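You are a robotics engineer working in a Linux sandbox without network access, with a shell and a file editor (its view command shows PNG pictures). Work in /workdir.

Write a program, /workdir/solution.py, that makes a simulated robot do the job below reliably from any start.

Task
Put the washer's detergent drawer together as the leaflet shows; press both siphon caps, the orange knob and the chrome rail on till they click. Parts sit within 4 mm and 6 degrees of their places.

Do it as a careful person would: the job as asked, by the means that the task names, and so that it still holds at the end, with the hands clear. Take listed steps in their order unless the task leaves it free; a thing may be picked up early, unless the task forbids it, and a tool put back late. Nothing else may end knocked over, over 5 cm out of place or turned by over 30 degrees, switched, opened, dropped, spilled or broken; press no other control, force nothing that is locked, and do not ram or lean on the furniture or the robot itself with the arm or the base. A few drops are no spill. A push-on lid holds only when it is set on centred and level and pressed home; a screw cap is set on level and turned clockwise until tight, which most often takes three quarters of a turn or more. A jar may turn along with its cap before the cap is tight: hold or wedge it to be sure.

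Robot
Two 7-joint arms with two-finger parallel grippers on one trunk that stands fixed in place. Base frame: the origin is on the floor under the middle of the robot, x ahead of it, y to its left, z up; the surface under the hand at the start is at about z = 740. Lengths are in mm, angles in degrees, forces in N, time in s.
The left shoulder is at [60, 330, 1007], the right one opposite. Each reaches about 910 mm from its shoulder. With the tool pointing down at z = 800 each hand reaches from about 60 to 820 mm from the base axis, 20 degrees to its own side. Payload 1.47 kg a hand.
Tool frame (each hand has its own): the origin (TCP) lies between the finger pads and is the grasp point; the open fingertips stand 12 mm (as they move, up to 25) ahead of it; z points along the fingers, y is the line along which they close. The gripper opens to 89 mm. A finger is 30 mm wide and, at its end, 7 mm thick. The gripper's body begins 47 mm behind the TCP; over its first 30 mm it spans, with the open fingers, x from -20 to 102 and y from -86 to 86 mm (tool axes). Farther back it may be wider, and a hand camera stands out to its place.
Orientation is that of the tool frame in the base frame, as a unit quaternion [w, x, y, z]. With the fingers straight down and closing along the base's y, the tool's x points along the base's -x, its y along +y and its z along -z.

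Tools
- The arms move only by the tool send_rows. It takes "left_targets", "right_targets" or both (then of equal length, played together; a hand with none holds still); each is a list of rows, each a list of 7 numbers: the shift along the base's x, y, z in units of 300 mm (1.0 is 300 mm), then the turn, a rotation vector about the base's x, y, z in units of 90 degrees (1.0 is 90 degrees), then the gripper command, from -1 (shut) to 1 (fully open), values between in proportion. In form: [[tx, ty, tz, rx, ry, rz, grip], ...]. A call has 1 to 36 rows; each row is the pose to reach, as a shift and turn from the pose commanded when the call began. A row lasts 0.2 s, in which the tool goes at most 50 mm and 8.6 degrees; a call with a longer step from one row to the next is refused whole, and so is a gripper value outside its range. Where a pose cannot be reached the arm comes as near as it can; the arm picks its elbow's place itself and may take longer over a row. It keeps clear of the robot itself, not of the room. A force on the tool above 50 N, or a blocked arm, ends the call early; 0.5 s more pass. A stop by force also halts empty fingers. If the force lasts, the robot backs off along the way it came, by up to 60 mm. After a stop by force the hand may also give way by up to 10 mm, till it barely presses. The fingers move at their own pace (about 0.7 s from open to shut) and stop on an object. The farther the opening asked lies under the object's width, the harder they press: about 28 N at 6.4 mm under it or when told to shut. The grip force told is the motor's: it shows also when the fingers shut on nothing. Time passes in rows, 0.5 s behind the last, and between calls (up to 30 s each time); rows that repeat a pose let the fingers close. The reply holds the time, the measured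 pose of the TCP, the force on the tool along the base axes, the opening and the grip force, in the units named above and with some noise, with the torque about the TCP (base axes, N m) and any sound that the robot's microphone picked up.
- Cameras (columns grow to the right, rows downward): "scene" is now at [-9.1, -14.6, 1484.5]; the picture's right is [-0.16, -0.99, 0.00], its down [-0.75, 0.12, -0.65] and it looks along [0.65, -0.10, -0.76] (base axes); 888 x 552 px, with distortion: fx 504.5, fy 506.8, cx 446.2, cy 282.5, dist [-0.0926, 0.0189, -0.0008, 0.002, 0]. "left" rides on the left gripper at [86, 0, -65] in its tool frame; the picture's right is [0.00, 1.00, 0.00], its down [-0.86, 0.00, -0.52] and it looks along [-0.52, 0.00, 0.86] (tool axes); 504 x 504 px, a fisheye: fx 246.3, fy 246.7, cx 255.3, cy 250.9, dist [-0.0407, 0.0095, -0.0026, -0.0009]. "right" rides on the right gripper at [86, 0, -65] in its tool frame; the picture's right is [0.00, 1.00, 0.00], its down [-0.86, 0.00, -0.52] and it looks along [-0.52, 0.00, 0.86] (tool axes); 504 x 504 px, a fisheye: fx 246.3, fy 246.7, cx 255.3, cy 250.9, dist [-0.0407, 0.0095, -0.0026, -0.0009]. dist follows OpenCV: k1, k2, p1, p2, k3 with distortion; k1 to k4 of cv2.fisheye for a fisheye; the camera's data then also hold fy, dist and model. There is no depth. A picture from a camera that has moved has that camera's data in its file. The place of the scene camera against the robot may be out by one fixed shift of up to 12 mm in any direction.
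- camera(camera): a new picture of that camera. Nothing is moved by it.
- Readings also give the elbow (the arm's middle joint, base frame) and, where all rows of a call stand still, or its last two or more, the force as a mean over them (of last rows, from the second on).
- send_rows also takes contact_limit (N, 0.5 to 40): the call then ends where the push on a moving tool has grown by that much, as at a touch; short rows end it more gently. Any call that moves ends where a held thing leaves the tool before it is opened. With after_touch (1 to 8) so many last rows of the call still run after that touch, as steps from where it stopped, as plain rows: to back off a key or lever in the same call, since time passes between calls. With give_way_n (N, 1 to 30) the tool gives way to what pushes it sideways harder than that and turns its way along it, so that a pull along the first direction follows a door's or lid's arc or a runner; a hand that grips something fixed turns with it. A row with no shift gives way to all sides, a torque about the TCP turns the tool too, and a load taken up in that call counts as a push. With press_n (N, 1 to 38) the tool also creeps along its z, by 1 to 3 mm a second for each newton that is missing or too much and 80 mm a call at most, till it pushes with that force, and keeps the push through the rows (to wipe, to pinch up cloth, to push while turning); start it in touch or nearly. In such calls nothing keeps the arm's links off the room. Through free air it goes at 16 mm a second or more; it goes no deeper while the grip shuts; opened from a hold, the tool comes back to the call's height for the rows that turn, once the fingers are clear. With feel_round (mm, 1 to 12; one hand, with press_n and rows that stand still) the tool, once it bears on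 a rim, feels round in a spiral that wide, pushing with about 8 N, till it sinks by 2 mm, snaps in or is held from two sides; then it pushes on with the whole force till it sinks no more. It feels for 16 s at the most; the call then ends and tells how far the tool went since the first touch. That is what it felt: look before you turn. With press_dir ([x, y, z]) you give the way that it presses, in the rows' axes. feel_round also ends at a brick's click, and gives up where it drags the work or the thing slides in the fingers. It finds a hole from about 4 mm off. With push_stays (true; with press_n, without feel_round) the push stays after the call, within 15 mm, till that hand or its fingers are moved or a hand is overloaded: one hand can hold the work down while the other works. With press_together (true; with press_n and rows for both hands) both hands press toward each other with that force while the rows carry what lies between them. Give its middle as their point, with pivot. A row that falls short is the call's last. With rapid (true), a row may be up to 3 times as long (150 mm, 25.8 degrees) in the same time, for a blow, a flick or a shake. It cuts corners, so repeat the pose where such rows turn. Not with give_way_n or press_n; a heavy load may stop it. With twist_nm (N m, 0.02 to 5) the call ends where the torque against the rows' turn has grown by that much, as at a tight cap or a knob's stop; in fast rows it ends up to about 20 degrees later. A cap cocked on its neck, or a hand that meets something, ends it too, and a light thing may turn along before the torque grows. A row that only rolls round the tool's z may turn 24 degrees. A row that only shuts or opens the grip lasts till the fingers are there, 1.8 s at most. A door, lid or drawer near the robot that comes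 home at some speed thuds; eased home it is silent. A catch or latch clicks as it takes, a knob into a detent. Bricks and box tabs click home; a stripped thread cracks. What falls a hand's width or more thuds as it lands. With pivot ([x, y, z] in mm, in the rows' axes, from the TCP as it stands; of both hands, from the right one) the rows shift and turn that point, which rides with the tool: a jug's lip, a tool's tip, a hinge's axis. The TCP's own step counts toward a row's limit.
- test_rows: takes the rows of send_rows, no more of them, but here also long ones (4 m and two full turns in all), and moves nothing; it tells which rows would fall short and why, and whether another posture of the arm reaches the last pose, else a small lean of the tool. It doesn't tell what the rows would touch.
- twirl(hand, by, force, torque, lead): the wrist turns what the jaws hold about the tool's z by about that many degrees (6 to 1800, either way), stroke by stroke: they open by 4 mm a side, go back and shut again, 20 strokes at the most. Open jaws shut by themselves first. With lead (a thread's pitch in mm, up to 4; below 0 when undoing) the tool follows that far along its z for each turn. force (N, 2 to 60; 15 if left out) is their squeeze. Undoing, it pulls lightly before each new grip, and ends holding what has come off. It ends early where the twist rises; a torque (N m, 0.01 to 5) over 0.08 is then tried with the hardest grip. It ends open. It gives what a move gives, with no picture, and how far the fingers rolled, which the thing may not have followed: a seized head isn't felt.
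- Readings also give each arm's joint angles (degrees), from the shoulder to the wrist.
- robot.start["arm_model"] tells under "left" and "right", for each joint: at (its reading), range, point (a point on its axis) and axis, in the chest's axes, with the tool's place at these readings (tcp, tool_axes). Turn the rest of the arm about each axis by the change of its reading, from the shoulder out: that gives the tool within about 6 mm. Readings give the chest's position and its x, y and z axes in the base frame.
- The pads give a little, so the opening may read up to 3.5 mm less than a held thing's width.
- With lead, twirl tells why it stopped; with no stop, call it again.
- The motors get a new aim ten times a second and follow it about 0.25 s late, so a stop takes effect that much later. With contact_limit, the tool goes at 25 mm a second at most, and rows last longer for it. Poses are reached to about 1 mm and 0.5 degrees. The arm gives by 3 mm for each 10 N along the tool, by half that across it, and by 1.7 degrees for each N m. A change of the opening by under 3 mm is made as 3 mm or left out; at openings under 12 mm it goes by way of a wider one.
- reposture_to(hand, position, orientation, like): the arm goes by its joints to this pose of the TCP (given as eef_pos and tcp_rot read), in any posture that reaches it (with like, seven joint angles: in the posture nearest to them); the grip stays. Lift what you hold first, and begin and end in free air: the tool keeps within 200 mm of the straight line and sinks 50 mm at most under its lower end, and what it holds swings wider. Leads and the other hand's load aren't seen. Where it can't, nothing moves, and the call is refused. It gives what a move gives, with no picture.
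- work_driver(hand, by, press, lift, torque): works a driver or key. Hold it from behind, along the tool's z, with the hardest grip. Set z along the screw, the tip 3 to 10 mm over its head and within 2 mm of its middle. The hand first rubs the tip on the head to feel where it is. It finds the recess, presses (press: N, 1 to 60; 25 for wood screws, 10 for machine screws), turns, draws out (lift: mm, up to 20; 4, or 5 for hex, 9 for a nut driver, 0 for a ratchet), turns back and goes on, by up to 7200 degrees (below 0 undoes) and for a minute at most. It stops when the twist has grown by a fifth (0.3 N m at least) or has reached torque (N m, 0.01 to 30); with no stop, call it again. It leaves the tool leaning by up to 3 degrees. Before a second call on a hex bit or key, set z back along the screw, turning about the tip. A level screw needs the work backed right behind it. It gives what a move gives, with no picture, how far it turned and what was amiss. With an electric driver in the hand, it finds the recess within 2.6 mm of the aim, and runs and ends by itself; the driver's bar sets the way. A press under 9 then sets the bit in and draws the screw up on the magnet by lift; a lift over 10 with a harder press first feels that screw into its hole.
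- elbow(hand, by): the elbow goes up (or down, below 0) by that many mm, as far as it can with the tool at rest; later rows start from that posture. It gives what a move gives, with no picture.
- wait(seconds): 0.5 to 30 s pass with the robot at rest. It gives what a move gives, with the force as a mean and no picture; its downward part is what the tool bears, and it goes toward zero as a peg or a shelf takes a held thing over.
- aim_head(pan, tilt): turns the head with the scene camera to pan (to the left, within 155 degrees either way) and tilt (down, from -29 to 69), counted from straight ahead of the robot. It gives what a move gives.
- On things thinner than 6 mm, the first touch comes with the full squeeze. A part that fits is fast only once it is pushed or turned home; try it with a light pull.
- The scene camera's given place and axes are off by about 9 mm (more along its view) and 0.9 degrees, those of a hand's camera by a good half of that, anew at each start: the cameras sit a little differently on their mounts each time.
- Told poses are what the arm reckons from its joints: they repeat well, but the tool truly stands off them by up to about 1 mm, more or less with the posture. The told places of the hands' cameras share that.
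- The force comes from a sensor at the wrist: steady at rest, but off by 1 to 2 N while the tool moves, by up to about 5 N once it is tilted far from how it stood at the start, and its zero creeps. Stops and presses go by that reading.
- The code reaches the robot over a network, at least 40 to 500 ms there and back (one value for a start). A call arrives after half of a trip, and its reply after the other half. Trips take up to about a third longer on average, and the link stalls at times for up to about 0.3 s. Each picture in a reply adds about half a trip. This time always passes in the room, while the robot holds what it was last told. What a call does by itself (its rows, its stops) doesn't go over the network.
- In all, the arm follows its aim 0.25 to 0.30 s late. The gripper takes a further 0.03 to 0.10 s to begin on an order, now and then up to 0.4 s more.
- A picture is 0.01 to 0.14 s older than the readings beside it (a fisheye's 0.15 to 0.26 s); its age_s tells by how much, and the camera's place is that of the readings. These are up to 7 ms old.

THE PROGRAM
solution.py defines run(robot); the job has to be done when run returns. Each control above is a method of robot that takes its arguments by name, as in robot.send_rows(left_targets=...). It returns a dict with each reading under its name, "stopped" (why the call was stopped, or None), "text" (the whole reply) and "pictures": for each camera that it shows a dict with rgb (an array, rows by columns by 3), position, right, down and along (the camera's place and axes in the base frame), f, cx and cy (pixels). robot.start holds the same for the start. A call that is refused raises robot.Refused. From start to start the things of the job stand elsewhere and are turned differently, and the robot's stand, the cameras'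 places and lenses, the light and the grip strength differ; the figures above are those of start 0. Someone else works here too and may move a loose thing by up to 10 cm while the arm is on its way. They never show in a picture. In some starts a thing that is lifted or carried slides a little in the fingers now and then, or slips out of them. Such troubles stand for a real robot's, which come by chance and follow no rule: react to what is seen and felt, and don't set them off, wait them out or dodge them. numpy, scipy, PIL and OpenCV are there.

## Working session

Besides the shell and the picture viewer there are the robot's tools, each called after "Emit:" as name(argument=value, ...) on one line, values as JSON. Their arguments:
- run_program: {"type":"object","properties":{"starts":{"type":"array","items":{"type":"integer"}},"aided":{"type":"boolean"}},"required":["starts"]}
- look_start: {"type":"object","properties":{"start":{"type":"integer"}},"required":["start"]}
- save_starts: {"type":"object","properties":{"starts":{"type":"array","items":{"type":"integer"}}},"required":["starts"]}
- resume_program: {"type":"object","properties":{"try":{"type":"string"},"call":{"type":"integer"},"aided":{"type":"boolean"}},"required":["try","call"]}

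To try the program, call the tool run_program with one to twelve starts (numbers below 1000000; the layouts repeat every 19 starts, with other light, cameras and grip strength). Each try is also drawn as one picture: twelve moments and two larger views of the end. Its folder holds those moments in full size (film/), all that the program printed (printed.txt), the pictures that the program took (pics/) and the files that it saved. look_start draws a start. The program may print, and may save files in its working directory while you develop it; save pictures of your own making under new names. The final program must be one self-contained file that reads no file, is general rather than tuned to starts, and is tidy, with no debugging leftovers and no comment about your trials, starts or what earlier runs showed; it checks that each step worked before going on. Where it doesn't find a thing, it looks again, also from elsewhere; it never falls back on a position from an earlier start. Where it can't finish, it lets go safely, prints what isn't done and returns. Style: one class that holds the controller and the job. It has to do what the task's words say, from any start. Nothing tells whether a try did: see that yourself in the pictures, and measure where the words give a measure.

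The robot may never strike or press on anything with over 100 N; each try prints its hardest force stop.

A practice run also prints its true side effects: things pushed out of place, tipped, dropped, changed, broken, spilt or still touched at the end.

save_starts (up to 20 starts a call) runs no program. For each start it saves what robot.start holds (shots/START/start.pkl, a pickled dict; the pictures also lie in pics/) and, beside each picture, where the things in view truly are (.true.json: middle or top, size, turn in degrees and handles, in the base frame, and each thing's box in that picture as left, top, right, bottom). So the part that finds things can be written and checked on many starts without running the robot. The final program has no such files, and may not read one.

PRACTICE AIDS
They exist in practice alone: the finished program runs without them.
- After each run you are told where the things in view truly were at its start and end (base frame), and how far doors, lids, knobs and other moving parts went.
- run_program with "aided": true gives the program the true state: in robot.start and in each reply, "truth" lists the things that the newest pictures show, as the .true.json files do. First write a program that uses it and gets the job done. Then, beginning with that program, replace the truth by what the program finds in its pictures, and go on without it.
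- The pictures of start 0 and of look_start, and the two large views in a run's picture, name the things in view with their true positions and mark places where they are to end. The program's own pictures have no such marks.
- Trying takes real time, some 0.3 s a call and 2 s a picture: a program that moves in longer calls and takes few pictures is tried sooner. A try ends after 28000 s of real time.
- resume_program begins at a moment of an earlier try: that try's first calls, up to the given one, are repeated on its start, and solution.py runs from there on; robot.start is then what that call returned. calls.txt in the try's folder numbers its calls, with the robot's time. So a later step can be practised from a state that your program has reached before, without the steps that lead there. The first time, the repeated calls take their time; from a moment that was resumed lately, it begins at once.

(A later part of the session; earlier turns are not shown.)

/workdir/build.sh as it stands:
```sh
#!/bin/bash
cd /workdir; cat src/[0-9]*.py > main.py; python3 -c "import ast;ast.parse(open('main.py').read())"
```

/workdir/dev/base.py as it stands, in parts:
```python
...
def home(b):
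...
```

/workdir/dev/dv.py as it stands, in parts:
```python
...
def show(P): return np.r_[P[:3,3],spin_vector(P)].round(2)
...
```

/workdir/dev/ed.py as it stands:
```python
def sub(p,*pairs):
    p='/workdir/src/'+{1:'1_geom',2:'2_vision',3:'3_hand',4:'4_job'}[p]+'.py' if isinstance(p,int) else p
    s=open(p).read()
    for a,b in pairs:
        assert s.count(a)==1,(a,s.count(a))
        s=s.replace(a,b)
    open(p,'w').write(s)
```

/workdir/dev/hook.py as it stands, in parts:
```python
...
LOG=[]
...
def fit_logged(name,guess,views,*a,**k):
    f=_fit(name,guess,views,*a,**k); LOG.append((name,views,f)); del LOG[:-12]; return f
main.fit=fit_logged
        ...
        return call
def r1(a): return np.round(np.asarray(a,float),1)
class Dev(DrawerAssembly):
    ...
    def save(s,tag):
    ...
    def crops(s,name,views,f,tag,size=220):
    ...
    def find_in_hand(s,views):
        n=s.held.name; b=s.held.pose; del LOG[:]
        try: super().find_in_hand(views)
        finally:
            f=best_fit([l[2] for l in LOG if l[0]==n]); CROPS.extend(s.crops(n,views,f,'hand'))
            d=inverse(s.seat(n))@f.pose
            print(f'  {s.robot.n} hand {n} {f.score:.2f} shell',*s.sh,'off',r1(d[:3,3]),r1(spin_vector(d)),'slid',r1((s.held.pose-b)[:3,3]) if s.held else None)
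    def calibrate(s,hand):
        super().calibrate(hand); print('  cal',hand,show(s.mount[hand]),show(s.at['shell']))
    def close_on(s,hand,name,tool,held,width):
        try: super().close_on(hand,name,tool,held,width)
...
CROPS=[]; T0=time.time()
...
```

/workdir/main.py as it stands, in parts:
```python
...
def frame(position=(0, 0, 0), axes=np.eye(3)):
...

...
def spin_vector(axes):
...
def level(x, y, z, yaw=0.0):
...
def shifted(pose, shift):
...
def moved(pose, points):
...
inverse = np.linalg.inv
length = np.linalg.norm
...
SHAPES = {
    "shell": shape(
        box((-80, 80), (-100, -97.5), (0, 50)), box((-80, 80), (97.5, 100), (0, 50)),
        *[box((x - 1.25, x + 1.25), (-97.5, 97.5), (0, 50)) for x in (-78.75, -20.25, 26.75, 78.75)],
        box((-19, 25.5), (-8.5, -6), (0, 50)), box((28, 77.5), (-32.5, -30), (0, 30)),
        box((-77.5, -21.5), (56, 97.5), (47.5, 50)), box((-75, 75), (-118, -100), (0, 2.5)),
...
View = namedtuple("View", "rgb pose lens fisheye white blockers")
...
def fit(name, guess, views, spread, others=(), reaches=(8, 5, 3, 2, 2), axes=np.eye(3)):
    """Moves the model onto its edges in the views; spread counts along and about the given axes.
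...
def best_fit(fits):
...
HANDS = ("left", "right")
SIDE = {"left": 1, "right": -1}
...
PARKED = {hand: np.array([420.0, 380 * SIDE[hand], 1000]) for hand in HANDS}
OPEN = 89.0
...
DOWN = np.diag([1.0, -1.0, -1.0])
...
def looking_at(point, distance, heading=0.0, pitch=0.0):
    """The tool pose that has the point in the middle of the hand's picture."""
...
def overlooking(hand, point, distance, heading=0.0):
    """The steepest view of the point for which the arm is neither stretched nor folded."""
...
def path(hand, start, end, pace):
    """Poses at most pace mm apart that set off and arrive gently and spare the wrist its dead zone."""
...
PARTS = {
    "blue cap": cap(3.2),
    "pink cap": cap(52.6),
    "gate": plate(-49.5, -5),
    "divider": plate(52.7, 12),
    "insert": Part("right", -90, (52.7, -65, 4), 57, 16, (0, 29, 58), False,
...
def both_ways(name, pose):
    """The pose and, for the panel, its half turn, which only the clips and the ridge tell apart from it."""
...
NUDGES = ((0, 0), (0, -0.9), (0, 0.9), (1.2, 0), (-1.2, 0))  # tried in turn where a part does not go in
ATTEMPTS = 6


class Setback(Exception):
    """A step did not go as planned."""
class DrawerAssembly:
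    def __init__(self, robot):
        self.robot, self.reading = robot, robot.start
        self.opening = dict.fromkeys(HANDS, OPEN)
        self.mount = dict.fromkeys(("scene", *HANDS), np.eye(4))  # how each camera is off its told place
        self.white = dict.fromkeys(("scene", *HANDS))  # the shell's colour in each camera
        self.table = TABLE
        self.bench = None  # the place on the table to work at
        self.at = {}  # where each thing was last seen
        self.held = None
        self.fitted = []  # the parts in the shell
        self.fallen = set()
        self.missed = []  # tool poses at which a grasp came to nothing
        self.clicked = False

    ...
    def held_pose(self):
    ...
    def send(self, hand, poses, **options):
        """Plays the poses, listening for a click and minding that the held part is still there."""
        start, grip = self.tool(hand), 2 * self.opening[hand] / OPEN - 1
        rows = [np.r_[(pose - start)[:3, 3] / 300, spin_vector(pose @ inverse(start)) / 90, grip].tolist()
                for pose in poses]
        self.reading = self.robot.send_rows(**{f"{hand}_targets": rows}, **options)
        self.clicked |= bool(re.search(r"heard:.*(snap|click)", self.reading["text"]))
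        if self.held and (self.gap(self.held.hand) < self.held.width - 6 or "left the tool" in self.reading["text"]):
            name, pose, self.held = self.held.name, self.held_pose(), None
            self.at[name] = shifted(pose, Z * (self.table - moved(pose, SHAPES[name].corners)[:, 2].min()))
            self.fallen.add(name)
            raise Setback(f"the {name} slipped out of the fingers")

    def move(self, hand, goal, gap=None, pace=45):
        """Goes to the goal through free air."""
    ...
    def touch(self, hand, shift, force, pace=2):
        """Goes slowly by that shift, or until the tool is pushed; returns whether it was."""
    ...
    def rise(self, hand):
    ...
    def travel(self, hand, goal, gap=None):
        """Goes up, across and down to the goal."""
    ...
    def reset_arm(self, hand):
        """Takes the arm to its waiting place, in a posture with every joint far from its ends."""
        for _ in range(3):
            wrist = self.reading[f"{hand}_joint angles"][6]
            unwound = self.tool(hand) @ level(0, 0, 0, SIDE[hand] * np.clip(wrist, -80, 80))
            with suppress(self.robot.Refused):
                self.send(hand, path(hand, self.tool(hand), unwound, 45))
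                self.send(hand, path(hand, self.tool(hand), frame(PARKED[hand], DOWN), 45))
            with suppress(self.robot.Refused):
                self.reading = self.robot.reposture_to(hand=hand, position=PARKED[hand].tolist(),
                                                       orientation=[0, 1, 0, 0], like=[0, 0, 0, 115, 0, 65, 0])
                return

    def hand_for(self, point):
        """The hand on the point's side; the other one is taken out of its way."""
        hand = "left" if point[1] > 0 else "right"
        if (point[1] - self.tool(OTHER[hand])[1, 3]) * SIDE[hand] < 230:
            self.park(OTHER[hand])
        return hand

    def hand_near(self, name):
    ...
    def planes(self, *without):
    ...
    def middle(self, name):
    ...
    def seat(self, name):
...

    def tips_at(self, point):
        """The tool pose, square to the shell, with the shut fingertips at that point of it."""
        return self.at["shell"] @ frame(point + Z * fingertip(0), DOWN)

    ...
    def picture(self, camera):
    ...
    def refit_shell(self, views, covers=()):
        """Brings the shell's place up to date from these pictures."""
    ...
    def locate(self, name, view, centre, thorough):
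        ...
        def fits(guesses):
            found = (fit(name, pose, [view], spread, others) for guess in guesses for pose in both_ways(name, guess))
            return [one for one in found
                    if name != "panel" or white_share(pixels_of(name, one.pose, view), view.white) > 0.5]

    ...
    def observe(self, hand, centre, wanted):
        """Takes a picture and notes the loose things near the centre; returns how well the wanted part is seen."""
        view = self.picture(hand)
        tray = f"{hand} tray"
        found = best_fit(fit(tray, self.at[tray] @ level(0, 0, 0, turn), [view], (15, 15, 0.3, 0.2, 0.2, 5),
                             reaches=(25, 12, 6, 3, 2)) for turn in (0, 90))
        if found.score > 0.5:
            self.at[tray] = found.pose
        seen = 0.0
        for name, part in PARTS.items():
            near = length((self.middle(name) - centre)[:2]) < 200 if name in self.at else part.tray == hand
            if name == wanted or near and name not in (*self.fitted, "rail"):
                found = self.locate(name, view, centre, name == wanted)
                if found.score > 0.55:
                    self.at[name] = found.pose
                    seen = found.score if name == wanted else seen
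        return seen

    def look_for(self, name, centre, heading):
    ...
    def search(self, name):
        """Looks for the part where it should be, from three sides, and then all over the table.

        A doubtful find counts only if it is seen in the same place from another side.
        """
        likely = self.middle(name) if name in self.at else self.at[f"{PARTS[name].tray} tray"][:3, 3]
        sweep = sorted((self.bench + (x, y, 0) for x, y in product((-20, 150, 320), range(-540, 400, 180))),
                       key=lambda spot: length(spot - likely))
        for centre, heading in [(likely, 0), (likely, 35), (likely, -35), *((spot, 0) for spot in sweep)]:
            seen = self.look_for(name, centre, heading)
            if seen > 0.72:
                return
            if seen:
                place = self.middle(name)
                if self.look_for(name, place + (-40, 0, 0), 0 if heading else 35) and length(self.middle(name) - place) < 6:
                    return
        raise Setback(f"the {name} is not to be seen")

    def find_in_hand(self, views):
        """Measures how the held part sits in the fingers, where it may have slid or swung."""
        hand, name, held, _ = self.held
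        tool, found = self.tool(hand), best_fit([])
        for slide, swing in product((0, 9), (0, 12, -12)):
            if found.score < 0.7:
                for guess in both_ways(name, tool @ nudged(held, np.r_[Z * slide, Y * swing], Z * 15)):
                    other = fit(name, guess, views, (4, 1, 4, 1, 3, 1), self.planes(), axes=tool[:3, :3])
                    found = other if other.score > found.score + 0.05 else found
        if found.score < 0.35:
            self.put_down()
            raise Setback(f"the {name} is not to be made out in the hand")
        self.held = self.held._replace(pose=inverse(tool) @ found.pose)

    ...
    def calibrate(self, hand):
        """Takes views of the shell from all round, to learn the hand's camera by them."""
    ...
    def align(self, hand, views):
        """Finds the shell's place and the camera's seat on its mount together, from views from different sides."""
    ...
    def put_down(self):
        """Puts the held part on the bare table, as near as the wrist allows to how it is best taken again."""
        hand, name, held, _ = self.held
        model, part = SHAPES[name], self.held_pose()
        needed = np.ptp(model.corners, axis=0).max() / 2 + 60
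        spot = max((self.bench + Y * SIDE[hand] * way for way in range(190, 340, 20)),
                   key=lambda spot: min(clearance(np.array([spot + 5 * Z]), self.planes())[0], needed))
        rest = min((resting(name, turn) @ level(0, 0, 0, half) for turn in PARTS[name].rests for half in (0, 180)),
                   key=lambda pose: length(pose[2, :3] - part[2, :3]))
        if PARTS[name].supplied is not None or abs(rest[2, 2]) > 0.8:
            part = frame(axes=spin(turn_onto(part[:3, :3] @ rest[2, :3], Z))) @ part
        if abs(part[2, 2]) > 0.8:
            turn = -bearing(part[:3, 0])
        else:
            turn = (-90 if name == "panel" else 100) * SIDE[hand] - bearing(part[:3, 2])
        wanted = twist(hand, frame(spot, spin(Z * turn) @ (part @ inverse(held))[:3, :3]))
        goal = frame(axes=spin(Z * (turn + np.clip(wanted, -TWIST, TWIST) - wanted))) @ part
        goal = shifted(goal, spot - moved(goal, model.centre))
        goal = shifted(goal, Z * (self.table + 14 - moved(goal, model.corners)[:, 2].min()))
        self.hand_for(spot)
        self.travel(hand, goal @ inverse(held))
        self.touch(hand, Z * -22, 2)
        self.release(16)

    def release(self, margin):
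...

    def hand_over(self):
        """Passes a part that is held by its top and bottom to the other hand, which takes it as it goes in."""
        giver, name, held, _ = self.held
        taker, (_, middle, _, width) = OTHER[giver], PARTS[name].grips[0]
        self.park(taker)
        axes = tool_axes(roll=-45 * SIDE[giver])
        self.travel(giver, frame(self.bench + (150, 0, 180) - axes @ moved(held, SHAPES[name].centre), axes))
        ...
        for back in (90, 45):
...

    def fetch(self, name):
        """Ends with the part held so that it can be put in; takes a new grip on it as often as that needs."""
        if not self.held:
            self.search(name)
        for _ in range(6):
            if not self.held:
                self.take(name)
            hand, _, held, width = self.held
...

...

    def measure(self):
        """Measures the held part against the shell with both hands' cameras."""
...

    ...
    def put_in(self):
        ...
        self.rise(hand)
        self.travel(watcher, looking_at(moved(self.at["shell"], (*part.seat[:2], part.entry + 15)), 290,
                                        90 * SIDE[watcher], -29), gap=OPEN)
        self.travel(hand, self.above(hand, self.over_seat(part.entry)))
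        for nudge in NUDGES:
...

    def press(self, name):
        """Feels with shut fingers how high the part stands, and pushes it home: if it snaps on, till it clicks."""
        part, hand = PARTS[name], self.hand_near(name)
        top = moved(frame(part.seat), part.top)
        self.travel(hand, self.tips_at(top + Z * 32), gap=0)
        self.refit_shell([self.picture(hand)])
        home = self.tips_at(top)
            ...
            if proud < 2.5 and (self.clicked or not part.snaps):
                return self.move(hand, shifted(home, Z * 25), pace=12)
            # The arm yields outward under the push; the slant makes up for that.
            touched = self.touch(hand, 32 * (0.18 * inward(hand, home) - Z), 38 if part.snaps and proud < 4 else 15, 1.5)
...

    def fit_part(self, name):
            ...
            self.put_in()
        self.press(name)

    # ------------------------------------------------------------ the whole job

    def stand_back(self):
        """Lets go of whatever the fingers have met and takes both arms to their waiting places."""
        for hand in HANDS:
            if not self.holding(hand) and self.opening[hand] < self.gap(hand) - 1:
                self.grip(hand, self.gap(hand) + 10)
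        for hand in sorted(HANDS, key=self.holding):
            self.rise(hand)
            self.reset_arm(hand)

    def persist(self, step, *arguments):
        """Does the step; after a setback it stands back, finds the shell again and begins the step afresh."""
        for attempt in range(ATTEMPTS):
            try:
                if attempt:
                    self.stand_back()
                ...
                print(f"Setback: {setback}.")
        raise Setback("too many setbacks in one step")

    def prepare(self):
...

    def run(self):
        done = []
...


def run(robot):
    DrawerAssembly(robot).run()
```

```bash
cd /workdir && python3 - <<'E'
import sys; sys.path.insert(0,'dev')
from ed import sub
s=open('src/4_job.py').read()
a=s.index('        for _ in range(3):\n            wrist ='); b=s.index('    def hand_for(')
s=s[:a]+'''        for _ in range(3):
            with suppress(self.robot.Refused):
                tool = self.tool(hand)
                if length(tool[:3, 3] - PARKED[hand]) > 150 or tool[2, 3] < self.table + 200:
                    self.send(hand, path(hand, tool, frame(PARKED[hand], tool[:3, :3]), 45))
                self.reading = self.robot.reposture_to(hand=hand, position=PARKED[hand].tolist(),
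                                                       orientation=[0, 1, 0, 0], like=[0, 0, 0, 115, 0, 65, 0])
                return
            # No way was found from a wound-up posture: unwind the wrist and stand the tool upright first.
            unwind = SIDE[hand] * np.clip(self.reading[f"{hand}_joint angles"][6], -80, 80)
            self.send(hand, path(hand, self.tool(hand), self.tool(hand) @ level(0, 0, 0, unwind), 45))
            self.send(hand, path(hand, self.tool(hand), frame(PARKED[hand], DOWN), 45))

'''+s[b:]
a=s.index('    def run(self):'); b=s.index('def run(robot)')
s=s[:a]+'''    def assemble(self):
        """Fits the parts in their order, and does again what the last look shows to have come undone."""
        for _ in range(ROUNDS):
            with suppress(Setback):
                for name in self.missing():
                    self.persist(self.fit_part, name)
            self.persist(self.inspect)
            if not self.missing():
                return

    def run(self):
        with suppress(Setback):
            self.prepare()
            self.assemble()
        for step in (self.put_down, self.let_go, self.stand_back):
            with suppress(Setback, self.robot.Refused):
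                step()
        print(f"Not done: {', '.join(self.missing())}." if self.missing() else "The drawer is put together.")


'''+s[b:]
open('src/4_job.py','w').write(s)
sub(4,('''            if seen > 0.72:
                return
            if seen:
                place = self.middle(name)
                if self.look_for(name, place + (-40, 0, 0), 0 if heading else 35) and length(self.middle(name) - place) < 6:
                    return
''','''            if 0 < seen < SURE:
                place = self.middle(name)
                seen = self.look_for(name, place - 40 * X, 0 if heading else 35)
                if seen and length(self.middle(name) - place) < 6:
                    return
            if seen >= SURE:
                return
'''),
('view.white) > 0.5]','view.white) > 0.7]'),
('if found.score > 0.55:\n                    self.at[name]','if found.score > PLAUSIBLE:\n                    self.at[name]'),
('''ATTEMPTS = 6
''','''PLAUSIBLE, SURE = 0.55, 0.75  # scores of a fit
ATTEMPTS = 6  # at one step
ROUNDS = 2  # through the leaflet
'''),
('''        self.fitted = []  # the parts in the shell
''','''        self.fitted = []  # the parts in the shell
        self.home = set()  # those of them that were felt to sit right
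'''),
('''    def tips_at(self, point):''','''    def missing(self):
        return [name for name in PARTS if name not in self.home]

    def tips_at(self, point):'''),
('''        hand, name, held, _ = self.held
        model, part = SHAPES[name], self.held_pose()
''','''        if not self.held:
            return
        hand, name, held, _ = self.held
        model, part = SHAPES[name], self.held_pose()
'''),
('''    def hand_over(self):''','''    def let_go(self):
        """Lowers a part that cannot be carried anywhere onto what lies under it."""
        if self.held:
            self.touch(self.held.hand, Z * (self.table - self.held_pose()[2, 3] - 100), 3, pace=8)
            self.release(16)

    def hand_over(self):'''),
('''        self.travel(watcher, looking_at(moved(self.at["shell"], (*part.seat[:2], part.entry + 15)), 290,
                                        90 * SIDE[watcher], -29), gap=OPEN)
''','''        self.watch(watcher, (*part.seat[:2], part.entry + 15))
'''),
('''    def measure(self):''','''    def watch(self, hand, point):
        """Turns the hand's camera on that point of the shell, from the hand's own side."""
        self.travel(hand, looking_at(moved(self.at["shell"], point), 290, 90 * SIDE[hand], -29), gap=OPEN)

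    def measure(self):'''),
('''        top = moved(frame(part.seat), part.top)
''','''        top = moved(frame(part.seat), part.top)
        self.home.discard(name)
'''),
('''                return self.move(hand, shifted(home, Z * 25), pace=12)
''','''                self.home.add(name)
                return self.move(hand, shifted(home, Z * 25), pace=12)
'''),
('''        self.press(name)

''','''        self.press(name)

    def inspect(self):
        """Looks at the drawer from both sides, and feels for every part that does not show in its seat."""
        self.put_down()
        self.rise(self.hand_near("shell"))
        for hand in sorted(HANDS, key=lambda hand: abs(self.tool(hand)[1, 3])):
            self.watch(hand, (0, 0, 50))
        views = [self.picture(hand) for hand in HANDS]
        self.refit_shell(views)
        for name in [name for name in self.fitted if name in self.home]:
            found = fit(name, self.seat(name), views, (3, 3, 3, 2, 2, 2), self.planes(name))
            off = length(moved(found.pose, SHAPES[name].centre) - self.middle(name))
            if (found.score < 0.35 or off > 4) and not (name == "panel" and "rail" in self.fitted):
                self.clicked = True
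                self.press(name)

'''),
('''        """Puts the held part on the bare table''','''        """Puts any held part on the bare table'''),
('''        self.rise(self.hand_near("shell"))
''',''''''),
('''        raise Setback("too many setbacks in one step")''','''        raise Setback'''),
)
sub('/workdir/dev/hook.py',('''        n=s.held.name; b=s.held.pose; del LOG[:]
''','''        n=s.held.name; b=s.held.pose; del LOG[:]
        dump(f'meas_{s.robot.n}.pkl',dict(views=views,held=tuple(s.held),tool=s.tool(s.held.hand),at=dict(s.at),fitted=list(s.fitted)))
'''),
('''            f=best_fit([l[2] for l in LOG if l[0]==n]); CROPS''','''            f=min([l[2] for l in LOG if l[0]==n],key=lambda f:length(f.pose-s.held_pose()) if s.held else -f.score); CROPS'''),
('''def r1(a)''','''def dump(f,d):
    d=dict(d); d['views']=[tuple(v._replace(rgb=cv2.imencode('.png',v.rgb)[1])) for v in d['views']]; pickle.dump(d,open(f,'wb'))
def r1(a)'''),
('''    def calibrate(s,hand):
        super().calibrate(hand); print('  cal',hand,show(s.mount[hand]),show(s.at['shell']))
''','''    def align(s,hand,views):
        super().align(hand,views); print('  cal',hand,show(s.mount[hand]),show(s.at['shell']))
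    def inspect(s):
        del LOG[:]; s.save('inspect')
        try: super().inspect()
        finally:
            for n,views,f in LOG:
                if n in PARTS and len(views)==2:
                    d=inverse(s.seat(n))@f.pose; print(f'  inspect {n} {f.score:.2f}',r1(d[:3,3]),r1(spin_vector(d))); CROPS.extend(s.crops(n,views,f,'insp'))
'''),
('del LOG[:-12]','del LOG[:-30]'),
)
E
cat >> dev/dv.py <<'E'
def load(f):
    d=pickle.load(open(f,'rb')); d['views']=[View(cv2.imdecode(v[0],1),*v[1:]) for v in d['views']]; return d
E
./build.sh; python3 -m pyflakes main.py 2>/dev/null; cat solution.py
```

```text
import sys; sys.path.insert(0,'/workdir/dev')
from hook import *
def run(robot):
    go(robot)
```

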